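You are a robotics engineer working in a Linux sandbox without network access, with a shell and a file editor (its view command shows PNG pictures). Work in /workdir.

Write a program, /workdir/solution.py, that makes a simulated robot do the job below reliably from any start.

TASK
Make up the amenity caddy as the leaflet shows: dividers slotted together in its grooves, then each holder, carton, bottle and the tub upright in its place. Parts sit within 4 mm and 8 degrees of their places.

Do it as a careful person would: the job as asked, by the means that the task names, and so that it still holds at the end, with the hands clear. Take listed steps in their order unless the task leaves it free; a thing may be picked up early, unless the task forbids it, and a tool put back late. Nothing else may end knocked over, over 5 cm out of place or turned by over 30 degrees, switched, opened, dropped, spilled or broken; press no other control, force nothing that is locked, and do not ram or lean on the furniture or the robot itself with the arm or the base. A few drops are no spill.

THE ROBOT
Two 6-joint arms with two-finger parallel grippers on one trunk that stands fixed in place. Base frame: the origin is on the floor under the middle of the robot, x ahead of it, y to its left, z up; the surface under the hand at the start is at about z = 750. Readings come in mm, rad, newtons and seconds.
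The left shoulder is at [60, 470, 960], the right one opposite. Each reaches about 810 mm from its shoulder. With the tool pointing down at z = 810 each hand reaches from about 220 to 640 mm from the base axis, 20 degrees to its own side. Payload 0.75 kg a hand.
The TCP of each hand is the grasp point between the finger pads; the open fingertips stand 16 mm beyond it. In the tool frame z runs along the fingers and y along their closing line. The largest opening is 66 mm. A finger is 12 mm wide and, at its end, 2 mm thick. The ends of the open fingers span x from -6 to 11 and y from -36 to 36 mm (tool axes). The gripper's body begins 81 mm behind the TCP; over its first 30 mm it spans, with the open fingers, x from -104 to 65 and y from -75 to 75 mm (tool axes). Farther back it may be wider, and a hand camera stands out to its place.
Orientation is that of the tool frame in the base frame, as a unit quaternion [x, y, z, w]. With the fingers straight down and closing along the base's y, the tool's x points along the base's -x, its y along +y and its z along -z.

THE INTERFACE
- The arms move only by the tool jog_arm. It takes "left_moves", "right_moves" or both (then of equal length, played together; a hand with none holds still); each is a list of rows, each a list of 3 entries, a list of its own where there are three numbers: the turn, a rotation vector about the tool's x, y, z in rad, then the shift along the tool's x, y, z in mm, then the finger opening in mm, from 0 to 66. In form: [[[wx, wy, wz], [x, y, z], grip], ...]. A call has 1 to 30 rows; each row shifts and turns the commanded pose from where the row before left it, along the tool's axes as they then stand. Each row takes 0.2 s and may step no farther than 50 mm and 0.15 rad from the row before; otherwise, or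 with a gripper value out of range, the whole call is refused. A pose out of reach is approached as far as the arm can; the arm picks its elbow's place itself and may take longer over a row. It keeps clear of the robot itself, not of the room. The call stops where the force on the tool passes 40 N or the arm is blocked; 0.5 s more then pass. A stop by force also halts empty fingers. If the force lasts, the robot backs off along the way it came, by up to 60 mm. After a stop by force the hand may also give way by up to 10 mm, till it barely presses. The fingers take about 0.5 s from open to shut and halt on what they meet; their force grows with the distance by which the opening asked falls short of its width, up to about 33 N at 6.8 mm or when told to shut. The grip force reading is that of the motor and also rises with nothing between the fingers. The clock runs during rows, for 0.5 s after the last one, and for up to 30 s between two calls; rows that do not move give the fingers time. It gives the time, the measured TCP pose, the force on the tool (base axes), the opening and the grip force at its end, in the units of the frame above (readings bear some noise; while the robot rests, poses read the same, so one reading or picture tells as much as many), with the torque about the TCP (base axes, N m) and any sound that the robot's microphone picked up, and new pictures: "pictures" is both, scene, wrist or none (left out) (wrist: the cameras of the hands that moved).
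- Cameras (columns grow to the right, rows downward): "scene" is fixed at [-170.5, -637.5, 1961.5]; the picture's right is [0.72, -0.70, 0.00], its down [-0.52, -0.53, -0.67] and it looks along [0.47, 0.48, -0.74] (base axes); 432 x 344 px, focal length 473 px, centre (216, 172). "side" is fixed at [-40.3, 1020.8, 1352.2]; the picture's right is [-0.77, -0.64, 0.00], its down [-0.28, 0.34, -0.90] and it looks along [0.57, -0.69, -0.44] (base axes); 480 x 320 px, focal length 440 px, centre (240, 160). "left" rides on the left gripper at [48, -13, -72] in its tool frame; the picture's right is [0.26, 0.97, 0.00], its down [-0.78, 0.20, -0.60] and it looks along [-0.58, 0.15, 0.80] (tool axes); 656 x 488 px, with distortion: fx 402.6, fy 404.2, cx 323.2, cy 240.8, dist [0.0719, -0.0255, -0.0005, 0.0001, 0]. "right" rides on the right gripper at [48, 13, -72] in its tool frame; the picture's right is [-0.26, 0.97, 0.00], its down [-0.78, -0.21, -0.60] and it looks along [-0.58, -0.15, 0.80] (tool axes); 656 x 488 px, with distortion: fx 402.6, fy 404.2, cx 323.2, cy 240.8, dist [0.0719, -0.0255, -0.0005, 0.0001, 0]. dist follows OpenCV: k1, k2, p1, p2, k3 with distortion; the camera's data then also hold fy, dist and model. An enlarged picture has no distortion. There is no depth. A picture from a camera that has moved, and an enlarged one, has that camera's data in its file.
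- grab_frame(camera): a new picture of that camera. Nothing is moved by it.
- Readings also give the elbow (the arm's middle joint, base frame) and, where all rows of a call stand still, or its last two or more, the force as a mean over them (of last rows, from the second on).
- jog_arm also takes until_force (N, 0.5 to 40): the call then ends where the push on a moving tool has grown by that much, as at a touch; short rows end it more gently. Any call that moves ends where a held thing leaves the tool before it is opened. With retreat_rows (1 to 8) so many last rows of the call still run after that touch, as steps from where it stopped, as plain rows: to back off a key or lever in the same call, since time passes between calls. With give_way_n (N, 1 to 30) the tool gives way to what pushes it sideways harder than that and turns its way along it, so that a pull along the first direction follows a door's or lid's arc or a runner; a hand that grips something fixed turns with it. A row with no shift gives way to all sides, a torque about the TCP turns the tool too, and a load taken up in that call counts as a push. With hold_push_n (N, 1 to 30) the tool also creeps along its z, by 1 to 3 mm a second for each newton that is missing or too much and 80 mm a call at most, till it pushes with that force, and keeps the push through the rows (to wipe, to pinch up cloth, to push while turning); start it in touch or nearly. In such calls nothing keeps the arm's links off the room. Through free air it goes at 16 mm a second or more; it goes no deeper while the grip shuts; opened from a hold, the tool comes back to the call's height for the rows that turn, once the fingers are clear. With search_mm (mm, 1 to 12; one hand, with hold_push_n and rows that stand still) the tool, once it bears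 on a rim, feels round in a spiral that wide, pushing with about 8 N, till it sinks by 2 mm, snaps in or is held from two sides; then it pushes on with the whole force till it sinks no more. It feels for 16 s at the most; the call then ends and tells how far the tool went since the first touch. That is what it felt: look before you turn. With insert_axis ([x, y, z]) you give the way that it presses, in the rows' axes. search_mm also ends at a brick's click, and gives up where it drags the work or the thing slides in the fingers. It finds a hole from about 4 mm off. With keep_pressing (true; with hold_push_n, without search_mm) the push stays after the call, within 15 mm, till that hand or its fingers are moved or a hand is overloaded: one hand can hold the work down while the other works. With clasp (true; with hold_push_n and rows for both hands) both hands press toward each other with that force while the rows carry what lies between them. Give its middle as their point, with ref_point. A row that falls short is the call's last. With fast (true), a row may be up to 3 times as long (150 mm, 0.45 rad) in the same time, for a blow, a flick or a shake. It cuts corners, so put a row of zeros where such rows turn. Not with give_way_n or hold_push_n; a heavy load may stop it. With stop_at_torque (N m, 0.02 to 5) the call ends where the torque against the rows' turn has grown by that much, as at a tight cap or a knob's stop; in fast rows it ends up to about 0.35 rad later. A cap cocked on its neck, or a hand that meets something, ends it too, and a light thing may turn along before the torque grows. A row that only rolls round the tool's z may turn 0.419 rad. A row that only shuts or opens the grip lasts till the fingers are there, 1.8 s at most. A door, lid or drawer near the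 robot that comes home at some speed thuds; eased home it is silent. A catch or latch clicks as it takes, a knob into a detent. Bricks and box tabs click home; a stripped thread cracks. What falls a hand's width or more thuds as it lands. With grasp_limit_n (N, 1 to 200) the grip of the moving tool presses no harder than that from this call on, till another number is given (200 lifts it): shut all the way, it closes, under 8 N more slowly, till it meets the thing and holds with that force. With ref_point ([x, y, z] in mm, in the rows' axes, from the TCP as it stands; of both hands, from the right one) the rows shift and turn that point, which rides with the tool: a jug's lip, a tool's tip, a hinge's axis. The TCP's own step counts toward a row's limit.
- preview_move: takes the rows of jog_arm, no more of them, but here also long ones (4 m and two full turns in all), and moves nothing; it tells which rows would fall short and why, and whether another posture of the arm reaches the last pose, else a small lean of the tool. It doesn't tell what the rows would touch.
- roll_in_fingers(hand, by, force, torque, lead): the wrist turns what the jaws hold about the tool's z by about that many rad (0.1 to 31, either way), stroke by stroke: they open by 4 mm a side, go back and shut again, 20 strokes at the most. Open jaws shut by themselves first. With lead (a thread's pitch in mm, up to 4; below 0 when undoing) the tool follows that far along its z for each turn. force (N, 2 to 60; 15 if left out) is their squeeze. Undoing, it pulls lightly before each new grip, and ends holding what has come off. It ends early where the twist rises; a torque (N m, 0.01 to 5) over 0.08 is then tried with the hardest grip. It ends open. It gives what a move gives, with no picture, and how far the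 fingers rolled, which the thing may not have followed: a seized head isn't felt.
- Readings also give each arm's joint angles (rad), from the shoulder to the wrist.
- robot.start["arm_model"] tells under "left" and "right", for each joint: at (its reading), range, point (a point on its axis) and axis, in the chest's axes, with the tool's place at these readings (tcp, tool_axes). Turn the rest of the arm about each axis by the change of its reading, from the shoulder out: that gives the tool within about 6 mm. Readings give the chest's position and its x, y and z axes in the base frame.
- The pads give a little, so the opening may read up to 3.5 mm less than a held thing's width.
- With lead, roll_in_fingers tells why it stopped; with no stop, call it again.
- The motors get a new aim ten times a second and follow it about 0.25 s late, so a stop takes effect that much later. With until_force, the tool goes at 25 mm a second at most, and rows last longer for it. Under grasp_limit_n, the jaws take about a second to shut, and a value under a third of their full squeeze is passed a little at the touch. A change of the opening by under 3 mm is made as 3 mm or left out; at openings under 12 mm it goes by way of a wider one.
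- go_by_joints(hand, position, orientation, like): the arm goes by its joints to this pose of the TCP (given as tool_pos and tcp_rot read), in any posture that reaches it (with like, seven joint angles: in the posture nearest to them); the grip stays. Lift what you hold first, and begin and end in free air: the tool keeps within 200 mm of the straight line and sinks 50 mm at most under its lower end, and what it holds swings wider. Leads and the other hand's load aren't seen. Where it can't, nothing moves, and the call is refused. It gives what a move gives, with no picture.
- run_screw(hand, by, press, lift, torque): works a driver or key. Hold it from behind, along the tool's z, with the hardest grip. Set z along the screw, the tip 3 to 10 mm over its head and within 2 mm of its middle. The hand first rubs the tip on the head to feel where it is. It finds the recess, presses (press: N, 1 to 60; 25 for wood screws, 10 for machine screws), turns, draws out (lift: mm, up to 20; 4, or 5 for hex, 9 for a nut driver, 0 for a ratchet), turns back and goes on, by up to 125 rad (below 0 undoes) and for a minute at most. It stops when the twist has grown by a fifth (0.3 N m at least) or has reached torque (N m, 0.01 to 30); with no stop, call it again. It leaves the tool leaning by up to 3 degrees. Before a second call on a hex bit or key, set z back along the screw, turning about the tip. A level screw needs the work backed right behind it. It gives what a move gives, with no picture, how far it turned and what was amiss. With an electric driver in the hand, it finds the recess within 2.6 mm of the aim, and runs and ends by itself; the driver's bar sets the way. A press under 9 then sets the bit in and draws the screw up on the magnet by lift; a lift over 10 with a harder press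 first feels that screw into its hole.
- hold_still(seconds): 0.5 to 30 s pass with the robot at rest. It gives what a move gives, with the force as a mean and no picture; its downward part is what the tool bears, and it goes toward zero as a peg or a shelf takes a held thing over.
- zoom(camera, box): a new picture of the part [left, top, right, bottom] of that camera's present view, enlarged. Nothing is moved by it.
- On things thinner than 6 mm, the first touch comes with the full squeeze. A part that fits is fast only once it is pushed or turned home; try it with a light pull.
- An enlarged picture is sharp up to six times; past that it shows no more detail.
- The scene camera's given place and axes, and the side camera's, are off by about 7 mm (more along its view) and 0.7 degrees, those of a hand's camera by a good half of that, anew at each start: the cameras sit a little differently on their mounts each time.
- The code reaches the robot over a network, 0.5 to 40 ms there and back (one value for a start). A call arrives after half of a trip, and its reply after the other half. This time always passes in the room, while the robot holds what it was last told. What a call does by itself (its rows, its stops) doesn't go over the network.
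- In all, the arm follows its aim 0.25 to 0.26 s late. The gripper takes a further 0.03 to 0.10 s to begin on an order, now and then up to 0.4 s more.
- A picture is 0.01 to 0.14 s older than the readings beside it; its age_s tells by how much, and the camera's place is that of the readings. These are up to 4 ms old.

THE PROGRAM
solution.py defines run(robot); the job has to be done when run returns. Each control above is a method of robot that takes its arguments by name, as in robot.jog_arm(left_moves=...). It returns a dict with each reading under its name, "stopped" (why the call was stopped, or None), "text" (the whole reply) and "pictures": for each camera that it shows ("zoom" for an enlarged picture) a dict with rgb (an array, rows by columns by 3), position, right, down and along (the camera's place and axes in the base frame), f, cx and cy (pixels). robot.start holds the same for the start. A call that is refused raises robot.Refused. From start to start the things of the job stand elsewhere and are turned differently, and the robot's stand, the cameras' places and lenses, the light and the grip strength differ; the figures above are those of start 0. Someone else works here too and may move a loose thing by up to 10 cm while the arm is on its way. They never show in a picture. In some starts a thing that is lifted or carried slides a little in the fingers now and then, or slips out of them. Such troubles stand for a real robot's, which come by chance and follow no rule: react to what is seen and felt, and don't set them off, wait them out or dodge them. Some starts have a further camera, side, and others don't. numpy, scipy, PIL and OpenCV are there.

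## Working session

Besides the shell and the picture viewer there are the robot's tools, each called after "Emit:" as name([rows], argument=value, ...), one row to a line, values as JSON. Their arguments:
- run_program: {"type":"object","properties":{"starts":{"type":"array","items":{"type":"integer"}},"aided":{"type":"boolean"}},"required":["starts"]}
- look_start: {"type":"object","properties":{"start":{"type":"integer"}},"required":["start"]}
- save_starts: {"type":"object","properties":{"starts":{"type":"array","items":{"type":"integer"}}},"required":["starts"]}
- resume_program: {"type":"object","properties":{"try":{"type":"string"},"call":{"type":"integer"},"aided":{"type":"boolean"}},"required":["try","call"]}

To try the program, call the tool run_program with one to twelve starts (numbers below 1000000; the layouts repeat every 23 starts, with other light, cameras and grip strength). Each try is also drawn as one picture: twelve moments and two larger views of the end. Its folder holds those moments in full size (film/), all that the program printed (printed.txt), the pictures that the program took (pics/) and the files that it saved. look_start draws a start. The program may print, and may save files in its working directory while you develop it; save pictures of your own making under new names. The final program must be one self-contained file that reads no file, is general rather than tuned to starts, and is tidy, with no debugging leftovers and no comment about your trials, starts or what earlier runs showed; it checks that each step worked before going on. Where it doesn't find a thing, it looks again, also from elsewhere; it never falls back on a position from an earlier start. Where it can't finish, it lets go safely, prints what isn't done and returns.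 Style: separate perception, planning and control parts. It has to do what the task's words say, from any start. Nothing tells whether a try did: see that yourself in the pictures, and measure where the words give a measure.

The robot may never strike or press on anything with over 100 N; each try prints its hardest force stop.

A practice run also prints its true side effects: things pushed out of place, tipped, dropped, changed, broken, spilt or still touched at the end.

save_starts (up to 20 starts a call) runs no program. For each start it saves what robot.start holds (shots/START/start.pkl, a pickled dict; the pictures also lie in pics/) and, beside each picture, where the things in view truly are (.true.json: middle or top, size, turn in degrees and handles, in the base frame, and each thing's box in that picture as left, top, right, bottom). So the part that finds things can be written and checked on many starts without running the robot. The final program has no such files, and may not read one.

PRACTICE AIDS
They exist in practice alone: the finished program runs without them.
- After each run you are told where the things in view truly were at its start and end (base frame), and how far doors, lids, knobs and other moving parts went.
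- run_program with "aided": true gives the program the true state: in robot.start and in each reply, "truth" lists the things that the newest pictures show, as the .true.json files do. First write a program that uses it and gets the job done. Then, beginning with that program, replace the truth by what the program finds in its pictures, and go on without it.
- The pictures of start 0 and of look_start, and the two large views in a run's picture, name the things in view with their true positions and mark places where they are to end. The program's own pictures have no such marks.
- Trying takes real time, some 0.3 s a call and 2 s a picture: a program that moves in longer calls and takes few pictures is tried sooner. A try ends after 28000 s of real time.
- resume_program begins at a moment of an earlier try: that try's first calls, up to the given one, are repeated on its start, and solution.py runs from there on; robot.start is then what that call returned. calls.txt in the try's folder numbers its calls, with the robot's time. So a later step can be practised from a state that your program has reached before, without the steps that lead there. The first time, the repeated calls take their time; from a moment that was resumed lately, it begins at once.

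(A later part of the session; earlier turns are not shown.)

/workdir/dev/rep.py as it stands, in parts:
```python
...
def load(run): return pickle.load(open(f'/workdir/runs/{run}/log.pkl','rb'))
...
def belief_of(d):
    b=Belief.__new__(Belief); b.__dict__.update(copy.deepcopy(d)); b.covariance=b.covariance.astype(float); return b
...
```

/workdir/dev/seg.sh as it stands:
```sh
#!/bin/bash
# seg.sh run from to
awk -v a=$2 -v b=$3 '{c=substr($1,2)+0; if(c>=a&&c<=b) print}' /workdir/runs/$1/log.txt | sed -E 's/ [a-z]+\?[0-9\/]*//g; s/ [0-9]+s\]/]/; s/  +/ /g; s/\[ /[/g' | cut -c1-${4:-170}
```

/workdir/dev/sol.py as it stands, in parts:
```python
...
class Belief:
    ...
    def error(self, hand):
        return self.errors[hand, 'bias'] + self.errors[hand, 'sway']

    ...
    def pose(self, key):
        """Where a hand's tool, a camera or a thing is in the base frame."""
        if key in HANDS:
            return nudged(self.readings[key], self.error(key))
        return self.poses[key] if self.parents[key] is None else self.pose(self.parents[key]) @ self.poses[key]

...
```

Emit:
run_program(starts=[100,101,102,103,104,105,106,107,108,109])

```text
start 100: the program ran to its end; ended at 37 s after 17 calls; force stops 0; side effects: none; picture: runs/015_start100/film.png
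truly, at the start (base frame, mm): amenity caddy middle [524.0, 83.0, 772.0], turned -85.0 degrees; long divider middle [462.0, 386.0, 772.0], turned -90.0 degrees; short divider middle [402.0, 454.0, 772.0], turned -90.0 degrees; short divider middle [402.0, 318.0, 772.0], turned -90.0 degrees; bottle holder middle [542.0, 446.0, 779.0], turned -90.0 degrees; bottle holder middle [542.0, 326.0, 779.0], turned -90.0 degrees; orange shampoo bottle middle [550.0, -224.0, 802.0], turned -90.0 degrees; white conditioner bottle middle [550.0, -108.0, 802.0], turned -90.0 degrees; green shower gel bottle middle [550.0, -282.0, 802.0], turned -90.0 degrees; pink lotion bottle middle [550.0, -166.0, 802.0], turned -90.0 degrees; blue dental kit carton middle [412.0, -250.0, 789.0], turned -90.0 degrees; yellow shower cap carton middle [412.0, -140.0, 789.0], turned -90.0 degrees; purple soap carton middle [466.0, -123.0, 786.0], turned 103.0 degrees; teal cotton pad tub middle [489.0, -227.0, 792.0], turned 176.0 degrees; toiletries tray middle [480.0, -195.0, 755.0], turned -90.0 degrees; fittings tray middle [480.0, 386.0, 759.0], turned -90.0 degrees
truly, at the end (base frame, mm): amenity caddy middle [524.0, 83.0, 772.0], turned -85.0 degrees; long divider middle [462.0, 386.0, 772.0], turned -90.0 degrees; short divider middle [402.0, 454.0, 772.0], turned -90.0 degrees; short divider middle [402.0, 318.0, 772.0], turned -90.0 degrees; bottle holder middle [542.0, 446.0, 779.0], turned -90.0 degrees; bottle holder middle [542.0, 326.0, 779.0], turned -90.0 degrees; orange shampoo bottle middle [550.0, -224.0, 802.0], turned -90.0 degrees; white conditioner bottle middle [550.0, -108.0, 802.0], turned -90.0 degrees; green shower gel bottle middle [550.0, -282.0, 802.0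], turned -90.0 degrees; pink lotion bottle middle [550.0, -166.0, 802.0], turned -90.0 degrees; blue dental kit carton middle [412.0, -250.0, 789.0], turned -90.0 degrees; yellow shower cap carton middle [412.0, -140.0, 789.0], turned -90.0 degrees; purple soap carton middle [466.0, -123.0, 786.0], turned 103.0 degrees; teal cotton pad tub middle [489.0, -227.0, 792.0], turned 176.0 degrees; fittings tray middle [480.0, 386.0, 759.0], turned -90.0 degrees; toiletries tray middle [480.0, -195.0, 755.0], turned -90.0 degrees
Not done (no hand reaches the caddy): long divider, first short divider, second short divider, first holder, second holder, tub, soap, shower cap, dental kit, shampoo, conditioner, shower gel, lotion
calls 17 pics 7 sim 37s real 67s cpu 10s

start 101: the program ran to its end; ended at 44 s after 19 calls; force stops 0; side effects: none; picture: runs/015_start101/film.png
truly, at the start (base frame, mm): amenity caddy middle [496.0, -64.0, 772.0], turned -96.0 degrees; long divider middle [463.0, 240.0, 772.0], turned -91.0 degrees; short divider middle [403.0, 308.0, 772.0], turned -91.0 degrees; short divider middle [402.0, 172.0, 772.0], turned -91.0 degrees; bottle holder middle [543.0, 299.0, 779.0], turned -91.0 degrees; bottle holder middle [528.0, 149.0, 779.0], turned 96.0 degrees; orange shampoo bottle middle [555.0, -368.0, 802.0], turned -89.0 degrees; white conditioner bottle middle [553.0, -252.0, 802.0], turned -89.0 degrees; green shower gel bottle middle [555.0, -426.0, 802.0], turned -89.0 degrees; pink lotion bottle middle [554.0, -310.0, 802.0], turned -89.0 degrees; blue dental kit carton middle [417.0, -396.0, 789.0], turned -89.0 degrees; yellow shower cap carton middle [415.0, -286.0, 789.0], turned -89.0 degrees; purple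 soap carton middle [497.0, -290.0, 786.0], turned -59.0 degrees; teal cotton pad tub middle [485.0, -395.0, 792.0], turned -89.0 degrees; toiletries tray middle [484.0, -340.0, 755.0], turned -89.0 degrees; fittings tray middle [481.0, 239.0, 759.0], turned -91.0 degrees
truly, at the end (base frame, mm): amenity caddy middle [496.0, -64.0, 772.0], turned -96.0 degrees; long divider middle [463.0, 240.0, 772.0], turned -91.0 degrees; short divider middle [403.0, 308.0, 772.0], turned -91.0 degrees; short divider middle [402.0, 172.0, 772.0], turned -91.0 degrees; bottle holder middle [543.0, 299.0, 779.0], turned -91.0 degrees; bottle holder middle [528.0, 149.0, 779.0], turned 96.0 degrees; orange shampoo bottle middle [555.0, -368.0, 802.0], turned -89.0 degrees; white conditioner bottle middle [553.0, -252.0, 802.0], turned -89.0 degrees; green shower gel bottle middle [555.0, -426.0, 802.0], turned -89.0 degrees; pink lotion bottle middle [554.0, -310.0, 802.0], turned -89.0 degrees; blue dental kit carton middle [417.0, -396.0, 789.0], turned -89.0 degrees; yellow shower cap carton middle [415.0, -286.0, 789.0], turned -89.0 degrees; purple soap carton middle [497.0, -290.0, 786.0], turned -59.0 degrees; teal cotton pad tub middle [485.0, -395.0, 792.0], turned -89.0 degrees; toiletries tray middle [484.0, -340.0, 755.0], turned -89.0 degrees; fittings tray middle [481.0, 239.0, 759.0], turned -91.0 degrees
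Not done (no hand reaches the caddy): long divider, first short divider, second short divider, first holder, second holder, tub, soap, shower cap, dental kit, shampoo, conditioner, shower gel, lotion
calls 19 pics 8 sim 44s real 83s cpu 14s

start 102: the program ran to its end; ended at 704 s after 507 calls; force stops 0; side effects: none; picture: runs/015_start102/film.png
truly, at the start (base frame, mm): amenity caddy middle [566.0, 42.0, 772.0], turned -99.0 degrees; long divider middle [512.0, 340.0, 772.0], turned -90.0 degrees; short divider middle [452.0, 408.0, 772.0], turned -90.0 degrees; short divider middle [452.0, 272.0, 772.0], turned -90.0 degrees; bottle holder middle [591.0, 357.0, 779.0], turned -89.0 degrees; bottle holder middle [580.0, 239.0, 779.0], turned 173.0 degrees; orange shampoo bottle middle [600.0, -274.0, 802.0], turned -90.0 degrees; white conditioner bottle middle [600.0, -158.0, 802.0], turned -90.0 degrees; green shower gel bottle middle [600.0, -332.0, 802.0], turned -90.0 degrees; pink lotion bottle middle [543.0, -230.0, 802.0], turned 130.0 degrees; blue dental kit carton middle [462.0, -300.0, 789.0], turned -90.0 degrees; yellow shower cap carton middle [462.0, -190.0, 789.0], turned -90.0 degrees; purple soap carton middle [535.0, -165.0, 786.0], turned 151.0 degrees; teal cotton pad tub middle [526.0, -320.0, 792.0], turned -2.0 degrees; toiletries tray middle [530.0, -245.0, 755.0], turned -90.0 degrees; fittings tray middle [530.0, 340.0, 759.0], turned -90.0 degrees
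truly, at the end (base frame, mm): amenity caddy middle [556.0, 43.0, 772.0], turned -91.0 degrees; long divider middle [546.0, 43.0, 777.0], turned -91.0 degrees; short divider middle [555.0, -16.0, 777.0], turned -1.0 degrees; short divider middle [557.0, 73.0, 777.0], turned -1.0 degrees; bottle holder middle [576.0, 31.0, 784.0], turned 89.0 degrees; bottle holder middle [576.0, 118.0, 784.0], turned 89.0 degrees; orange shampoo bottle middle [576.0, 138.0, 813.0], turned 0.0 degrees; white conditioner bottle middle [575.0, 99.0, 813.0], turned -61.0 degrees; green shower gel bottle middle [576.0, 51.0, 813.0], turned -45.0 degrees; pink lotion bottle middle [575.0, 12.0, 813.0], turned 157.0 degrees; blue dental kit carton middle [525.0, 116.0, 794.0], turned -91.0 degrees; yellow shower cap carton middle [525.0, 29.0, 794.0], turned -91.0 degrees; purple soap carton middle [525.0, -44.0, 791.0], turned 88.0 degrees; teal cotton pad tub middle [576.0, -45.0, 797.0], turned 43.0 degrees; fittings tray middle [527.0, 340.0, 759.0], turned -90.0 degrees; toiletries tray middle [530.0, -245.0, 755.0], turned -90.0 degrees
calls 507 pics 177 sim 704s real 1278s cpu 60s

start 103: the program ran to its end; ended at 744 s after 514 calls; force stops 0; side effects: none; picture: runs/015_start103/film.png
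truly, at the start (base frame, mm): amenity caddy middle [562.0, 58.0, 772.0], turned -90.0 degrees; long divider middle [512.0, 340.0, 772.0], turned -90.0 degrees; short divider middle [452.0, 408.0, 772.0], turned -90.0 degrees; short divider middle [452.0, 272.0, 772.0], turned -90.0 degrees; bottle holder middle [592.0, 400.0, 779.0], turned -90.0 degrees; bottle holder middle [577.0, 274.0, 779.0], turned 33.0 degrees; orange shampoo bottle middle [605.0, -277.0, 802.0], turned -92.0 degrees; white conditioner bottle middle [608.0, -161.0, 802.0], turned -92.0 degrees; green shower gel bottle middle [603.0, -335.0, 802.0], turned -92.0 degrees; pink lotion bottle middle [589.0, -221.0, 802.0], turned 8.0 degrees; blue dental kit carton middle [466.0, -299.0, 789.0], turned -92.0 degrees; yellow shower cap carton middle [469.0, -189.0, 789.0], turned -92.0 degrees; purple soap carton middle [537.0, -186.0, 786.0], turned -92.0 degrees; teal cotton pad tub middle [534.0, -301.0, 792.0], turned -92.0 degrees; toiletries tray middle [536.0, -246.0, 755.0], turned -92.0 degrees; folded teal t-shirt middle [555.0, -548.0, 781.0], turned -89.0 degrees
truly, at the end (base frame, mm): amenity caddy middle [546.0, 50.0, 772.0], turned -91.0 degrees; long divider middle [536.0, 50.0, 777.0], turned -91.0 degrees; short divider middle [544.0, -8.0, 777.0], turned -1.0 degrees; short divider middle [546.0, 80.0, 777.0], turned -1.0 degrees; bottle holder middle [567.0, 36.0, 784.0], turned -92.0 degrees; bottle holder middle [568.0, 123.0, 784.0], turned -91.0 degrees; orange shampoo bottle middle [569.0, 142.0, 813.0], turned -18.0 degrees; white conditioner bottle middle [569.0, 104.0, 813.0], turned 10.0 degrees; green shower gel bottle middle [568.0, 55.0, 813.0], turned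 -49.0 degrees; pink lotion bottle middle [566.0, 16.0, 813.0], turned 35.0 degrees; blue dental kit carton middle [518.0, 124.0, 794.0], turned -91.0 degrees; yellow shower cap carton middle [515.0, 37.0, 794.0], turned -91.0 degrees; purple soap carton middle [515.0, -36.0, 791.0], turned -92.0 degrees; teal cotton pad tub middle [565.0, -37.0, 797.0], turned -49.0 degrees; fittings tray middle [525.0, 340.0, 759.0], turned -91.0 degrees; toiletries tray middle [536.0, -246.0, 755.0], turned -92.0 degrees
calls 514 pics 179 sim 744s real 1336s cpu 64s

start 104: the program ran to its end; ended at 790 s after 553 calls; force stops 0; side effects: none; picture: runs/015_start104/film.png
truly, at the start (base frame, mm): amenity caddy middle [577.0, 83.0, 772.0], turned -97.0 degrees; long divider middle [517.0, 391.0, 772.0], turned -92.0 degrees; short divider middle [460.0, 461.0, 772.0], turned -92.0 degrees; short divider middle [455.0, 325.0, 772.0], turned -92.0 degrees; bottle holder middle [589.0, 442.0, 779.0], turned -104.0 degrees; bottle holder middle [595.0, 328.0, 779.0], turned -92.0 degrees; orange shampoo bottle middle [603.0, -233.0, 802.0], turned -91.0 degrees; white conditioner bottle middle [606.0, -117.0, 802.0], turned -91.0 degrees; green shower gel bottle middle [601.0, -291.0, 802.0], turned -91.0 degrees; pink lotion bottle middle [604.0, -175.0, 802.0], turned -91.0 degrees; blue dental kit carton middle [464.0, -255.0, 789.0], turned -91.0 degrees; yellow shower cap carton middle [467.0, -145.0, 789.0], turned -91.0 degrees; purple soap carton middle [552.0, -145.0, 786.0], turned 75.0 degrees; teal cotton pad tub middle [533.0, -285.0, 792.0], turned -28.0 degrees; toiletries tray middle [533.0, -202.0, 755.0], turned -91.0 degrees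; folded teal t-shirt middle [555.0, -498.0, 781.0], turned -89.0 degrees
truly, at the end (base frame, mm): amenity caddy middle [559.0, 75.0, 772.0], turned -91.0 degrees; long divider middle [549.0, 75.0, 777.0], turned -91.0 degrees; short divider middle [558.0, 16.0, 777.0], turned -1.0 degrees; short divider middle [560.0, 104.0, 777.0], turned -1.0 degrees; bottle holder middle [580.0, 58.0, 784.0], turned 89.0 degrees; bottle holder middle [581.0, 147.0, 784.0], turned 89.0 degrees; orange shampoo bottle middle [582.0, 166.0, 813.0], turned -32.0 degrees; white conditioner bottle middle [581.0, 128.0, 813.0], turned 12.0 degrees; green shower gel bottle middle [580.0, 78.0, 813.0], turned -46.0 degrees; pink lotion bottle middle [579.0, 38.0, 813.0], turned -34.0 degrees; blue dental kit carton middle [531.0, 147.0, 794.0], turned -91.0 degrees; yellow shower cap carton middle [531.0, 63.0, 794.0], turned -91.0 degrees; purple soap carton middle [527.0, -13.0, 791.0], turned 89.0 degrees; teal cotton pad tub middle [577.0, -15.0, 797.0], turned 15.0 degrees; fittings tray middle [537.0, 390.0, 759.0], turned -92.0 degrees; toiletries tray middle [533.0, -202.0, 755.0], turned -91.0 degrees
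calls 553 pics 192 sim 790s real 1430s cpu 69s

start 105: the program ran to its end; ended at 730 s after 519 calls; force stops 0; side effects: none; picture: runs/015_start105/film.png
truly, at the start (base frame, mm): amenity caddy middle [526.0, -58.0, 772.0], turned -94.0 degrees; long divider middle [472.0, 240.0, 772.0], turned -90.0 degrees; short divider middle [412.0, 308.0, 772.0], turned -90.0 degrees; short divider middle [412.0, 172.0, 772.0], turned -90.0 degrees; bottle holder middle [529.0, 301.0, 779.0], turned 72.0 degrees; bottle holder middle [531.0, 168.0, 779.0], turned 112.0 degrees; orange shampoo bottle middle [550.0, -374.0, 802.0], turned -90.0 degrees; white conditioner bottle middle [550.0, -258.0, 802.0], turned -90.0 degrees; green shower gel bottle middle [550.0, -432.0, 802.0], turned -90.0 degrees; pink lotion bottle middle [550.0, -316.0, 802.0], turned -90.0 degrees; blue dental kit carton middle [412.0, -400.0, 789.0], turned -90.0 degrees; yellow shower cap carton middle [412.0, -290.0, 789.0], turned -90.0 degrees; purple soap carton middle [462.0, -332.0, 786.0], turned 103.0 degrees; teal cotton pad tub middle [480.0, -400.0, 792.0], turned -90.0 degrees; fittings tray middle [490.0, 240.0, 759.0], turned -90.0 degrees; toiletries tray middle [480.0, -345.0, 755.0], turned -90.0 degrees
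truly, at the end (base frame, mm): amenity caddy middle [514.0, -55.0, 772.0], turned -88.0 degrees; long divider middle [504.0, -56.0, 777.0], turned -88.0 degrees; short divider middle [513.0, -26.0, 777.0], turned 2.0 degrees; short divider middle [516.0, -114.0, 777.0], turned 2.0 degrees; bottle holder middle [532.0, 19.0, 784.0], turned 92.0 degrees; bottle holder middle [536.0, -69.0, 784.0], turned 92.0 degrees; orange shampoo bottle middle [532.0, 40.0, 813.0], turned -9.0 degrees; white conditioner bottle middle [534.0, 0.0, 813.0], turned 0.0 degrees; green shower gel bottle middle [535.0, -49.0, 813.0], turned -27.0 degrees; pink lotion bottle middle [537.0, -88.0, 813.0], turned -27.0 degrees; blue dental kit carton middle [483.0, 19.0, 794.0], turned -88.0 degrees; yellow shower cap carton middle [487.0, -70.0, 794.0], turned -88.0 degrees; purple soap carton middle [488.0, -145.0, 791.0], turned 92.0 degrees; teal cotton pad tub middle [536.0, -141.0, 797.0], turned 2.0 degrees; toiletries tray middle [480.0, -345.0, 755.0], turned -90.0 degrees; fittings tray middle [483.0, 240.0, 759.0], turned -90.0 degrees
calls 519 pics 180 sim 730s real 1333s cpu 65s

start 106: the program ran to its end; ended at 807 s after 568 calls; force stops 0; side effects: none; picture: runs/015_start106/film.png
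truly, at the start (base frame, mm): amenity caddy middle [554.0, 84.0, 772.0], turned -93.0 degrees; long divider middle [512.0, 390.0, 772.0], turned -90.0 degrees; short divider middle [452.0, 458.0, 772.0], turned -90.0 degrees; short divider middle [452.0, 322.0, 772.0], turned -90.0 degrees; bottle holder middle [584.0, 476.0, 779.0], turned -62.0 degrees; bottle holder middle [587.0, 307.0, 779.0], turned -52.0 degrees; orange shampoo bottle middle [600.0, -224.0, 802.0], turned -90.0 degrees; white conditioner bottle middle [600.0, -108.0, 802.0], turned -90.0 degrees; green shower gel bottle middle [600.0, -282.0, 802.0], turned -90.0 degrees; pink lotion bottle middle [600.0, -166.0, 802.0], turned -90.0 degrees; blue dental kit carton middle [462.0, -250.0, 789.0], turned -90.0 degrees; yellow shower cap carton middle [462.0, -140.0, 789.0], turned -90.0 degrees; purple soap carton middle [534.0, -154.0, 786.0], turned -126.0 degrees; teal cotton pad tub middle [530.0, -250.0, 792.0], turned -90.0 degrees; toiletries tray middle [530.0, -195.0, 755.0], turned -90.0 degrees; fittings tray middle [530.0, 390.0, 759.0], turned -90.0 degrees
truly, at the end (base frame, mm): amenity caddy middle [541.0, 78.0, 772.0], turned -91.0 degrees; long divider middle [531.0, 79.0, 777.0], turned -91.0 degrees; short divider middle [540.0, 20.0, 777.0], turned -1.0 degrees; short divider middle [541.0, 109.0, 777.0], turned -1.0 degrees; bottle holder middle [562.0, 62.0, 784.0], turned -91.0 degrees; bottle holder middle [563.0, 153.0, 784.0], turned -91.0 degrees; orange shampoo bottle middle [564.0, 174.0, 813.0], turned -31.0 degrees; white conditioner bottle middle [564.0, 133.0, 813.0], turned 0.0 degrees; green shower gel bottle middle [563.0, 82.0, 813.0], turned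 -47.0 degrees; pink lotion bottle middle [562.0, 42.0, 813.0], turned -31.0 degrees; blue dental kit carton middle [514.0, 153.0, 794.0], turned -91.0 degrees; yellow shower cap carton middle [513.0, 65.0, 794.0], turned -91.0 degrees; purple soap carton middle [508.0, -11.0, 791.0], turned 89.0 degrees; teal cotton pad tub middle [559.0, -12.0, 797.0], turned -62.0 degrees; fittings tray middle [530.0, 390.0, 759.0], turned -90.0 degrees; toiletries tray middle [530.0, -195.0, 755.0], turned -90.0 degrees
calls 568 pics 192 sim 807s real 1448s cpu 71s

start 107: the program ran to its end; ended at 905 s after 633 calls; force stops 0; side effects: none; picture: runs/015_start107/film.png
truly, at the start (base frame, mm): amenity caddy middle [569.0, 97.0, 772.0], turned -99.0 degrees; long divider middle [512.0, 390.0, 772.0], turned -90.0 degrees; short divider middle [452.0, 458.0, 772.0], turned -90.0 degrees; short divider middle [452.0, 322.0, 772.0], turned -90.0 degrees; bottle holder middle [592.0, 450.0, 779.0], turned -90.0 degrees; bottle holder middle [569.0, 321.0, 779.0], turned -103.0 degrees; orange shampoo bottle middle [600.0, -224.0, 802.0], turned -90.0 degrees; white conditioner bottle middle [600.0, -108.0, 802.0], turned -90.0 degrees; green shower gel bottle middle [600.0, -282.0, 802.0], turned -90.0 degrees; pink lotion bottle middle [600.0, -166.0, 802.0], turned -90.0 degrees; blue dental kit carton middle [462.0, -250.0, 789.0], turned -90.0 degrees; yellow shower cap carton middle [462.0, -140.0, 789.0], turned -90.0 degrees; purple soap carton middle [537.0, -115.0, 786.0], turned 158.0 degrees; teal cotton pad tub middle [522.0, -283.0, 792.0], turned 4.0 degrees; toiletries tray middle [530.0, -195.0, 755.0], turned -90.0 degrees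; fittings tray middle [530.0, 390.0, 759.0], turned -90.0 degrees
truly, at the end (base frame, mm): amenity caddy middle [554.0, 89.0, 772.0], turned -92.0 degrees; long divider middle [544.0, 89.0, 777.0], turned -92.0 degrees; short divider middle [552.0, 31.0, 777.0], turned -2.0 degrees; short divider middle [555.0, 119.0, 777.0], turned -2.0 degrees; bottle holder middle [575.0, 73.0, 784.0], turned -93.0 degrees; bottle holder middle [578.0, 161.0, 784.0], turned 89.0 degrees; orange shampoo bottle middle [578.0, 181.0, 813.0], turned -34.0 degrees; white conditioner bottle middle [578.0, 142.0, 813.0], turned -4.0 degrees; green shower gel bottle middle [576.0, 93.0, 813.0], turned -47.0 degrees; pink lotion bottle middle [574.0, 52.0, 813.0], turned -19.0 degrees; blue dental kit carton middle [526.0, 162.0, 794.0], turned -92.0 degrees; yellow shower cap carton middle [525.0, 75.0, 794.0], turned -92.0 degrees; purple soap carton middle [521.0, 3.0, 791.0], turned 87.0 degrees; teal cotton pad tub middle [572.0, 2.0, 797.0], turned 49.0 degrees; fittings tray middle [530.0, 390.0, 759.0], turned -90.0 degrees; toiletries tray middle [530.0, -195.0, 755.0], turned -90.0 degrees
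calls 633 pics 220 sim 905s real 1682s cpu 84s

start 108: the program ran to its end; ended at 722 s after 432 calls; force stops 0; side effects: none; picture: runs/015_start108/film.png
truly, at the start (base frame, mm): amenity caddy middle [558.0, -14.0, 772.0], turned -95.0 degrees; long divider middle [513.0, 281.0, 772.0], turned -89.0 degrees; short divider middle [453.0, 349.0, 772.0], turned -89.0 degrees; short divider middle [454.0, 213.0, 772.0], turned -89.0 degrees; bottle holder middle [599.0, 358.0, 779.0], turned 4.0 degrees; bottle holder middle [594.0, 222.0, 779.0], turned -89.0 degrees; orange shampoo bottle middle [604.0, -342.0, 802.0], turned -92.0 degrees; white conditioner bottle middle [586.0, -228.0, 802.0], turned -68.0 degrees; green shower gel bottle middle [602.0, -400.0, 802.0], turned -92.0 degrees; pink lotion bottle middle [606.0, -284.0, 802.0], turned -92.0 degrees; blue dental kit carton middle [465.0, -364.0, 789.0], turned -92.0 degrees; yellow shower cap carton middle [468.0, -254.0, 789.0], turned -92.0 degrees; purple soap carton middle [537.0, -291.0, 786.0], turned 91.0 degrees; teal cotton pad tub middle [533.0, -366.0, 792.0], turned -92.0 degrees; toiletries tray middle [535.0, -311.0, 755.0], turned -92.0 degrees; fittings tray middle [531.0, 281.0, 759.0], turned -89.0 degrees
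truly, at the end (base frame, mm): amenity caddy middle [313.0, -7.0, 772.0], turned -91.0 degrees; long divider middle [303.0, -7.0, 777.0], turned -91.0 degrees; short divider middle [397.0, 348.0, 770.0], turned 87.0 degrees; short divider middle [355.0, 210.0, 772.0], turned -108.0 degrees; bottle holder middle [537.0, 303.0, 779.0], turned -15.0 degrees; bottle holder middle [492.0, 175.0, 779.0], turned -108.0 degrees; orange shampoo bottle middle [604.0, -342.0, 802.0], turned -92.0 degrees; white conditioner bottle middle [586.0, -228.0, 802.0], turned -68.0 degrees; green shower gel bottle middle [602.0, -400.0, 802.0], turned -92.0 degrees; pink lotion bottle middle [606.0, -284.0, 802.0], turned -92.0 degrees; blue dental kit carton middle [465.0, -364.0, 789.0], turned -92.0 degrees; yellow shower cap carton middle [468.0, -254.0, 789.0], turned -92.0 degrees; purple soap carton middle [537.0, -291.0, 786.0], turned 91.0 degrees; teal cotton pad tub middle [533.0, -366.0, 792.0], turned -92.0 degrees; fittings tray middle [451.0, 250.0, 759.0], turned -108.0 degrees; toiletries tray middle [535.0, -311.0, 755.0], turned -92.0 degrees
Not done (did not find the first short divider): first short divider, second short divider, first holder, second holder, tub, soap, shower cap, dental kit, shampoo, conditioner, shower gel, lotion
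calls 432 pics 154 sim 722s real 1265s cpu 79s

start 109: the program ran to its end; ended at 1008 s after 702 calls; force stops 0; side effects: none; picture: runs/015_start109/film.png
truly, at the start (base frame, mm): amenity caddy middle [573.0, 98.0, 772.0], turned -97.0 degrees; long divider middle [512.0, 390.0, 772.0], turned -90.0 degrees; short divider middle [452.0, 458.0, 772.0], turned -90.0 degrees; short divider middle [452.0, 322.0, 772.0], turned -90.0 degrees; bottle holder middle [582.0, 477.0, 779.0], turned -32.0 degrees; bottle holder middle [573.0, 310.0, 779.0], turned 83.0 degrees; orange shampoo bottle middle [607.0, -219.0, 802.0], turned -90.0 degrees; white conditioner bottle middle [607.0, -103.0, 802.0], turned -90.0 degrees; green shower gel bottle middle [607.0, -277.0, 802.0], turned -90.0 degrees; pink lotion bottle middle [607.0, -161.0, 802.0], turned -90.0 degrees; blue dental kit carton middle [469.0, -246.0, 789.0], turned -90.0 degrees; yellow shower cap carton middle [469.0, -136.0, 789.0], turned -90.0 degrees; purple soap carton middle [537.0, -130.0, 786.0], turned -90.0 degrees; teal cotton pad tub middle [538.0, -228.0, 792.0], turned -151.0 degrees; toiletries tray middle [537.0, -190.0, 755.0], turned -90.0 degrees; fittings tray middle [530.0, 390.0, 759.0], turned -90.0 degrees
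truly, at the end (base frame, mm): amenity caddy middle [559.0, 97.0, 772.0], turned -91.0 degrees; long divider middle [549.0, 97.0, 777.0], turned -91.0 degrees; short divider middle [558.0, 39.0, 777.0], turned -1.0 degrees; short divider middle [560.0, 127.0, 777.0], turned -1.0 degrees; bottle holder middle [580.0, 84.0, 784.0], turned -91.0 degrees; bottle holder middle [581.0, 171.0, 784.0], turned -90.0 degrees; orange shampoo bottle middle [581.0, 190.0, 813.0], turned -25.0 degrees; white conditioner bottle middle [581.0, 151.0, 813.0], turned -1.0 degrees; green shower gel bottle middle [580.0, 104.0, 813.0], turned -47.0 degrees; pink lotion bottle middle [580.0, 66.0, 813.0], turned -13.0 degrees; blue dental kit carton middle [530.0, 169.0, 794.0], turned -90.0 degrees; yellow shower cap carton middle [528.0, 82.0, 794.0], turned -91.0 degrees; purple soap carton middle [528.0, 9.0, 791.0], turned -92.0 degrees; teal cotton pad tub middle [577.0, 11.0, 797.0], turned -116.0 degrees; fittings tray middle [531.0, 390.0, 759.0], turned -90.0 degrees; folded teal t-shirt middle [555.0, -498.0, 781.0], turned -89.0 degrees
calls 702 pics 244 sim 1008s real 1882s cpu 91s
```

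```bash
cd /workdir; python3 dev/sum.py 015; dev/seg.sh 015_start108 55 125 170 | grep -vE " mv r" | head -90
```

```text
100 surv@0i7 draw@16 37s
101 surv@0i8 draw@18 44s
102 surv@0i6 draw@14i1 lodi@30s3 fishdi@78 seshdi@110 fiho@143 seho@176 tub@212 soap@244 shca@277 deki@308 shamp@343 condi@380e2 shge@418 lotio@452 retu@484 704s
103 surv@0i6 draw@14h2i2 lodi@49 fishdi@84e2 seshdi@122 fiho@155 seho@189 tub@220 soap@253 shca@283h2i1 deki@319 shamp@351 condi@384 shge@417 lotio@451s1 retu@487 744s
104 surv@0i7 draw@16h2i2 lodi@53e5s1 fishdi@112 seshdi@147s2 fiho@191 seho@227 tub@260 soap@293 shca@322s2 deki@363 shamp@396 condi@429 shge@461 lotio@494 retu@526 790s
105 surv@0i9 draw@20h2i2 lodi@55s2 fishdi@98 seshdi@130 fiho@163 seho@196 tub@229 soap@261 shca@293 deki@322 shamp@356 condi@391 shge@425 lotio@460 retu@492 730s
106 surv@0i6 draw@14h3i3 lodi@64 fishdi@96 seshdi@129 fiho@162 seho@197 tub@231 soap@266 shca@296 deki@327h2i2ST shamp@375 condi@407e2 shge@445 lotio@482e6 retu@541 807s
107 surv@0i6 draw@14h2i2 lodi@50s2 fishdi@93e2 seshdi@134 fiho@169 seho@205 tub@237h2e3s12!low!low soap@375 shca@404 deki@435e2 shamp@474 condi@507 shge@540 lotio@574 retu@606 905s
108 surv@0i6 draw@14h4i4 lodi@56h3i3e11!ent!rel fishdi@194h4i20e11s12!ent!low!low 722s
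109 surv@0i7 draw@16h2i2 lodi@52h2e2s4!low!app fishdi@145 seshdi@179 fiho@213 seho@246 tub@279h3i1e3s13!low!low soap@423 shca@454e4 deki@501e2 shamp@540 condi@572 shge@606 lotio@641 retu@675 1008s
[55] mv l [210.9 70.7 987.1] miss [-0.9 0.6 0.8] [-0.4 -0.4 0. ] F [1.9 -4. -0.2] 
[56] look l caddy+94/424~5 deki+76/79 shca+95/77~4 soap+90/53 condi+95/65~2 lotio+91/54
[56] ## fill
[56] ## install long divider
[56] ## fetch long divider
[56] ## take_hold long divider
[57] mv l [506.2 293. 854.7] miss [-2.9 -2.1 0.9] [-1.1 0.2 0. ] F [-2.5 1.7 -1.6] 
[58] look l lodi!5/173 fitr!0/67 totr+95/163~10 seshdi!5/89 fiho!2/94
[58] #FAILED take_hold
[59] mv l [500.4 293.1 905.7] miss [-1.9 -2.4 0.5] [-0.9 0.3 -0.4] F [-0.5 1.3 -5.7] 
[59] ## inspect [506.6 286.3] 410 []
[60] mv l [336.5 244.7 1052.5] miss [-0.8 1.2 2.8] [-1. -0.3 -0.1] F [3.6 -2.9 1.4] 
[61] look l fitr!7/179 lodi!10/164 fishdi!22/86 seshdi!17/82 fiho!15/123 seho!11/108
[61] search fiho True [495.1 190.9 755. ] 75 f0
[61] search seho True [534.9 321.5 755. ] 169 f0
[61] search fitr True [448.9 264.1 750. ] -105 f0
[61] search lodi True [429.4 270.4 755. ] -105 f112
[61] search fishdi True [388.6 350.1 755. ] -105 f1
[61] search seshdi False
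[61] ## find ['second short divider'] [449.9 215.1]
[61] ## inspect [449.9 215.1] 500 ['second short divider']
[62] mv l [229.4 161.5 1126.1] miss [-1.7 0.7 0.1] [-0.1 -0.2 -0.4] F [-0.4 1.8 -4.2] 
[63] look l fitr+91/242~3 lodi+71/153 fishdi+70/77 fiho+89/137 seho+97/135
[63] search seshdi True [352.3 220.3 755. ] -105 f11
[63] ## inspect [352.3 220.3] 450 ['second short divider']
[64] mv l [158. 259.1 1085.2] miss [-3.4 2.1 2.6] [-1. -0.8 -0.1] F [1.4 -3.2 4.6] 
[65] look l caddy+95/166~9 fitr+98/188~3 lodi+81/131 fishdi+74/70 seshdi+78/82 fiho+99/123 seho+93/78
[65] ## take_hold long divider
[66] mv l [427.2 278. 854.8] miss [-1.6 -2. 2.9] [-0.8 -0. 0.2] F [-6.5 1.9 -2.1] 
[67] look l lodi+96/176~6 caddy+81/380~3 fitr+98/67~6 seshdi+82/60~3 fiho+93/99~4
[68] mv l [425.5 271. 813.2] miss [-0.7 -0.9 2.6] [-0.9 0.1 -0.2] F [2. -0.1 3.2] 
[69] look l lodi+81/231~2 caddy+75/136~2 fitr+90/22
[70] mv l [425.6 271. 811.1] miss [-0.5 -1.3 -0.3] [-0.4 0. -0.1] F [-5. 4.3 2.3] 
[71] mv l [425.6 271. 789.1] miss [-2.2 -1.1 -2. ] [-0.5 0.6 0.2] F [-2.1 0.4 3.8] C
[72] mv l [425.6 271. 789.1] miss [0.4 -1.9 2.7] [-0.5 -0.2 0.1] F [0.2 0.2 -4.5] 
[73] mv l [425.6 271. 789.1] miss [0.2 -0.5 -1. ] [-0.3 -0. 0.2] F [2.2 -1.1 3.9] 
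[74] grip l 0 -> 2.8 33.1
[75] mv l [425.9 270.7 812.7] miss [-0.3 -0.9 -1.1] [-0.3 0.5 -0.1] F [-1.4 0.3 -5.8] 
[75] ## approach
[75] ## plan
[77] mv l [307.7 -3.8 863.7] miss [2.4 2.3 -2.3] [0.5 -0.7 -0.1] F [-6. 11.1 0.4] 
[78] look r caddy+78/364~20 lodi+98/85~5 fitr+97/43~4 seshdi+93/47 fiho+98/23
[79] look l caddy+77/104~3 lodi+66/64~3
[79] rel lodi caddy+lodi [-0.7 7.9 68. ] tilt [1. -0.2] yaw 0.08 sd [0.39, 1.11, 0.71] h 67.5..68.5
[80] mv l [303.4 -6.6 832.5] miss [2.3 0.4 1.8] [-0.1 -0.3 0.3] F [0.7 -1.2 2.8] 
[81] look r caddy+83/328 lodi+55/81~3 fitr+94/44 seshdi+86/17 fiho+100/26
[82] look l caddy+82/120 lodi+65/63
[82] rel lodi caddy+lodi [0.1 0.1 42.4] tilt [0.9 0.3] yaw -0.12 sd [0.13, 0.35, 0.39] h 41.7..43.1
[82] ## enter
[83] mv l [303.8 -6.8 829.1] miss [0.8 1.1 -0.5] [0.3 -0.1 0.2] F [-5.4 10.1 1. ] 
[84] mv l [303.8 -6.8 829.1] miss [-0.1 -0.6 -0.1] [0.1 -0.1 -0. ] F [4.5 -7.3 -3.1] 
[85] stir l 1.2 miss [1.5 -0.8 1.7] F [6.9 -12.2 -2.8]
[86] look r caddy+83/313 lodi+100/80 fitr+87/23 fiho+100/26
[87] look l caddy+77/120 lodi+62/64
[87] rel lodi caddy+lodi [3. 1. 30.7] tilt [-0.3 -1.4] yaw 0.64 sd [0.11, 0.47, 0.5] h 27.8..33.5
[88] mv l [305.3 -9.7 832.8] miss [1.3 -0.2 -1. ] [0.3 -0.4 0. ] F [0.4 1.4 -5.5] 
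[89] mv l [303.7 -7. 829.4] miss [1.6 0.8 -0.4] [-0.1 -0.1 0.1] F [1.9 -1.6 2.4] 
[90] mv l [303.7 -7. 829.4] miss [0.4 1.4 -1. ] [0.3 0.2 0. ] F [-4.6 11. -0.4] 
[91] stir l 1.5 miss [-0.6 -1.3 2.2] F [4.7 -9.6 -3.7]
[92] look r caddy+84/307 lodi+63/77 fitr+95/26 seshdi+81/18 fiho+100/32
[93] look l caddy+76/117 lodi+64/64
[93] rel lodi caddy+lodi [3.6 -1.3 32.1] tilt [0.5 -1.1] yaw -0.21 sd [0.11, 0.44, 0.49] h 29.8..34.3
[94] mv l [302.8 -10.5 831.9] miss [-2.3 -0. 1.4] [0. 0. 0.1] F [-0.5 2. -6. ] 
[95] mv l [303.9 -7.1 829.1] miss [1.7 0.1 -0.6] [-0.1 -0. -0.2] F [-5.8 10.1 -0.4] 
[96] mv l [303.9 -7.1 829.1] miss [0.5 -0.1 -0.8] [0.2 -0.1 0. ] F [4.9 -9.5 -4.5] 
[97] stir l 1.8 miss [0.6 -1.6 2. ] F [4.9 -8.9 -3.2]
[98] look r caddy+84/311 lodi+99/81 fitr+83/20 fiho+100/34
[99] look l caddy+77/117 lodi+67/60
[99] rel lodi caddy+lodi [2.8 0. 32.5] tilt [-0.1 -0.3] yaw 0.26 sd [0.11, 0.41, 0.55] h 31.8..33.2
[100] mv l [304.6 -10.8 829.4] miss [-0.8 -1.4 0.1] [0. -0. 0.] F [-0.4 1.1 -5.2] 
[101] mv l [304.1 -7.8 828.3] miss [0.5 -1.8 2.6] [-0.4 -0. 0.2] F [6.8 -12.2 -2.3] 
[102] mv l [304.1 -7.8 828.3] miss [1.5 0.2 0.2] [0.1 -0.2 0.1] F [0.3 0. 3.6] 
[103] stir l 2.1 miss [-0.5 0.2 1.4] F [6.9 -10.8 -2.5]
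[104] look r caddy+84/306 lodi+94/79 fitr+97/21 fiho+100/34
[105] look l caddy+79/117 lodi+68/61
[105] rel lodi caddy+lodi [2. -1. 30.8] tilt [-0.1 -1.4] yaw 0.08 sd [0.1, 0.38, 0.48] h 27.9..33.6
[106] mv l [303.5 -9.6 831.9] miss [-0.3 0.3 1. ] [0. -0.1 0. ] F [0.6 1.4 -5.8] 
[107] mv l [304. -7.9 828.4] miss [-0.4 0.2 -0.2] [0. 0.1 0.2] F [-6. 11. 0.3] 
[108] stir l 2.4 miss [0.5 -1. 1.4] F [6.8 -11.3 -2.8]
[109] look r caddy+84/309 lodi+63/76 fitr+96/20 fiho+100/33
[110] look l caddy+77/115 lodi+67/61
[110] rel lodi caddy+lodi [2.4 -0.4 31.7] tilt [0.3 -0.5] yaw -0.08 sd [0.1, 0.36, 0.57] h 30.6..32.7
[111] mv l [304.2 -11. 829. ] miss [-0.1 0.2 -0.4] [0.1 0. -0. ] F [-0.1 1.1 -6.4] 
[112] mv l [304.4 -8.5 827.4] miss [-1.6 0.5 -0.8] [0. 0.2 -0.1] F [1.5 -2.9 2.6] 
[113] mv l [304.4 -8.5 827.4] miss [0.1 0.2 -0.9] [0.2 -0.1 0.2] F [-5.5 12.5 0.1] 
[114] stir l 2.4 miss [-0.6 -1.4 1.8] F [6.2 -11.1 -3. ]
[115] look r caddy+84/301 lodi+82/79 fitr+96/20 fiho+100/32
[116] look l caddy+77/116 lodi+67/58
[116] rel lodi caddy+lodi [4.6 -0.5 29.8] tilt [-0.2 -1.9] yaw 0.12 sd [0.1, 0.38, 0.51] h 25.8..33.8
[117] mv l [304. -12. 833.4] miss [0.3 -1.2 0.9] [-0. 0. -0.] F [-0.2 0.9 -5.1] 
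```

View /workdir/runs/015_start108/film.png

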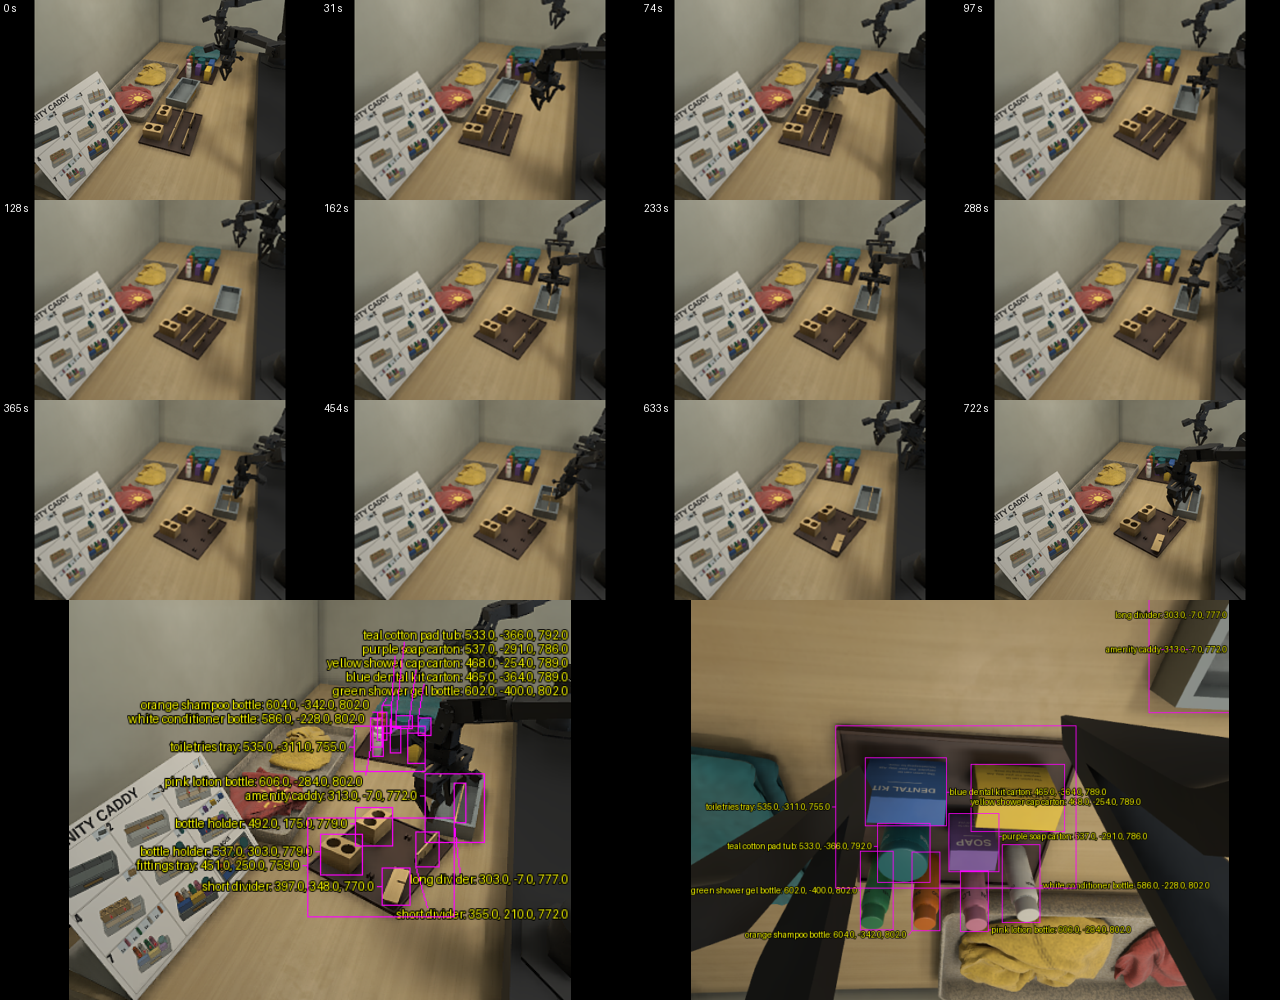

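```bash
cd /workdir; python3 dev/rep.py 015_start108 81 86 87 87r; python3 - <<'E'
import sys; sys.path.insert(0,'dev')
from rep import *
L=load('015_start108')
for l in L:
    if 83<=l[1]<=99:
        if l[0]=='call' and 'left_tool_pos' in l[4]: print(l[1],np.round(l[4]['left_tool_pos'],1))
        if l[0]=='look': 
            b=belief_of(l[4]); print(l[1],'look',l[2],b.readings['left'][:3,3].round(1),'err',b.error('left')[3:].round(1),'held',b.poses['long divider'][:3,3].round(1),'caddy',b.pose('caddy')[:3,3].round(1))
E
```

```text
83 [305.4  -8.5 828.3]
84 [304.5 -10.2 828.7]
85 [306.1 -10.4 823. ]
86 look right [306.1 -10.4 823. ] err [-0.9  2.8  0.3] held [ 9.  -0.2 31. ] caddy [313.2  -3.1 749.5]
87 look left [305.9 -12.7 823.3] err [-0.5  3.   0.3] held [ 8.5 -0.  32.3] caddy [313.2  -3.4 749.5]
88 [307.2 -12.9 831.6]
89 [305.8  -9.2 828.8]
90 [304.6  -8.6 828.2]
91 [303.6 -11.3 823.9]
92 look right [303.6 -11.3 823.9] err [-0.6  3.   0.3] held [ 8.8 -0.1 31.2] caddy [313.2  -3.3 749.5]
93 look left [303.3 -13.4 824.5] err [-0.5  2.9  0.3] held [ 8.3 -0.  32.1] caddy [313.2  -3.2 749.5]
94 [301.  -13.4 833. ]
95 [306.1  -9.9 828.2]
96 [304.9 -10.1 828. ]
97 [305.  -11.6 823.3]
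98 look right [305.  -11.6 823.3] err [-0.5  2.9  0.3] held [ 8.4 -0.4 30.9] caddy [313.3  -3.3 749.5]
99 look left [304.9 -13.7 823.9] err [-0.3  2.9  0.3] held [ 8.6 -0.1 31.2] caddy [313.3  -3.4 749.5]
```

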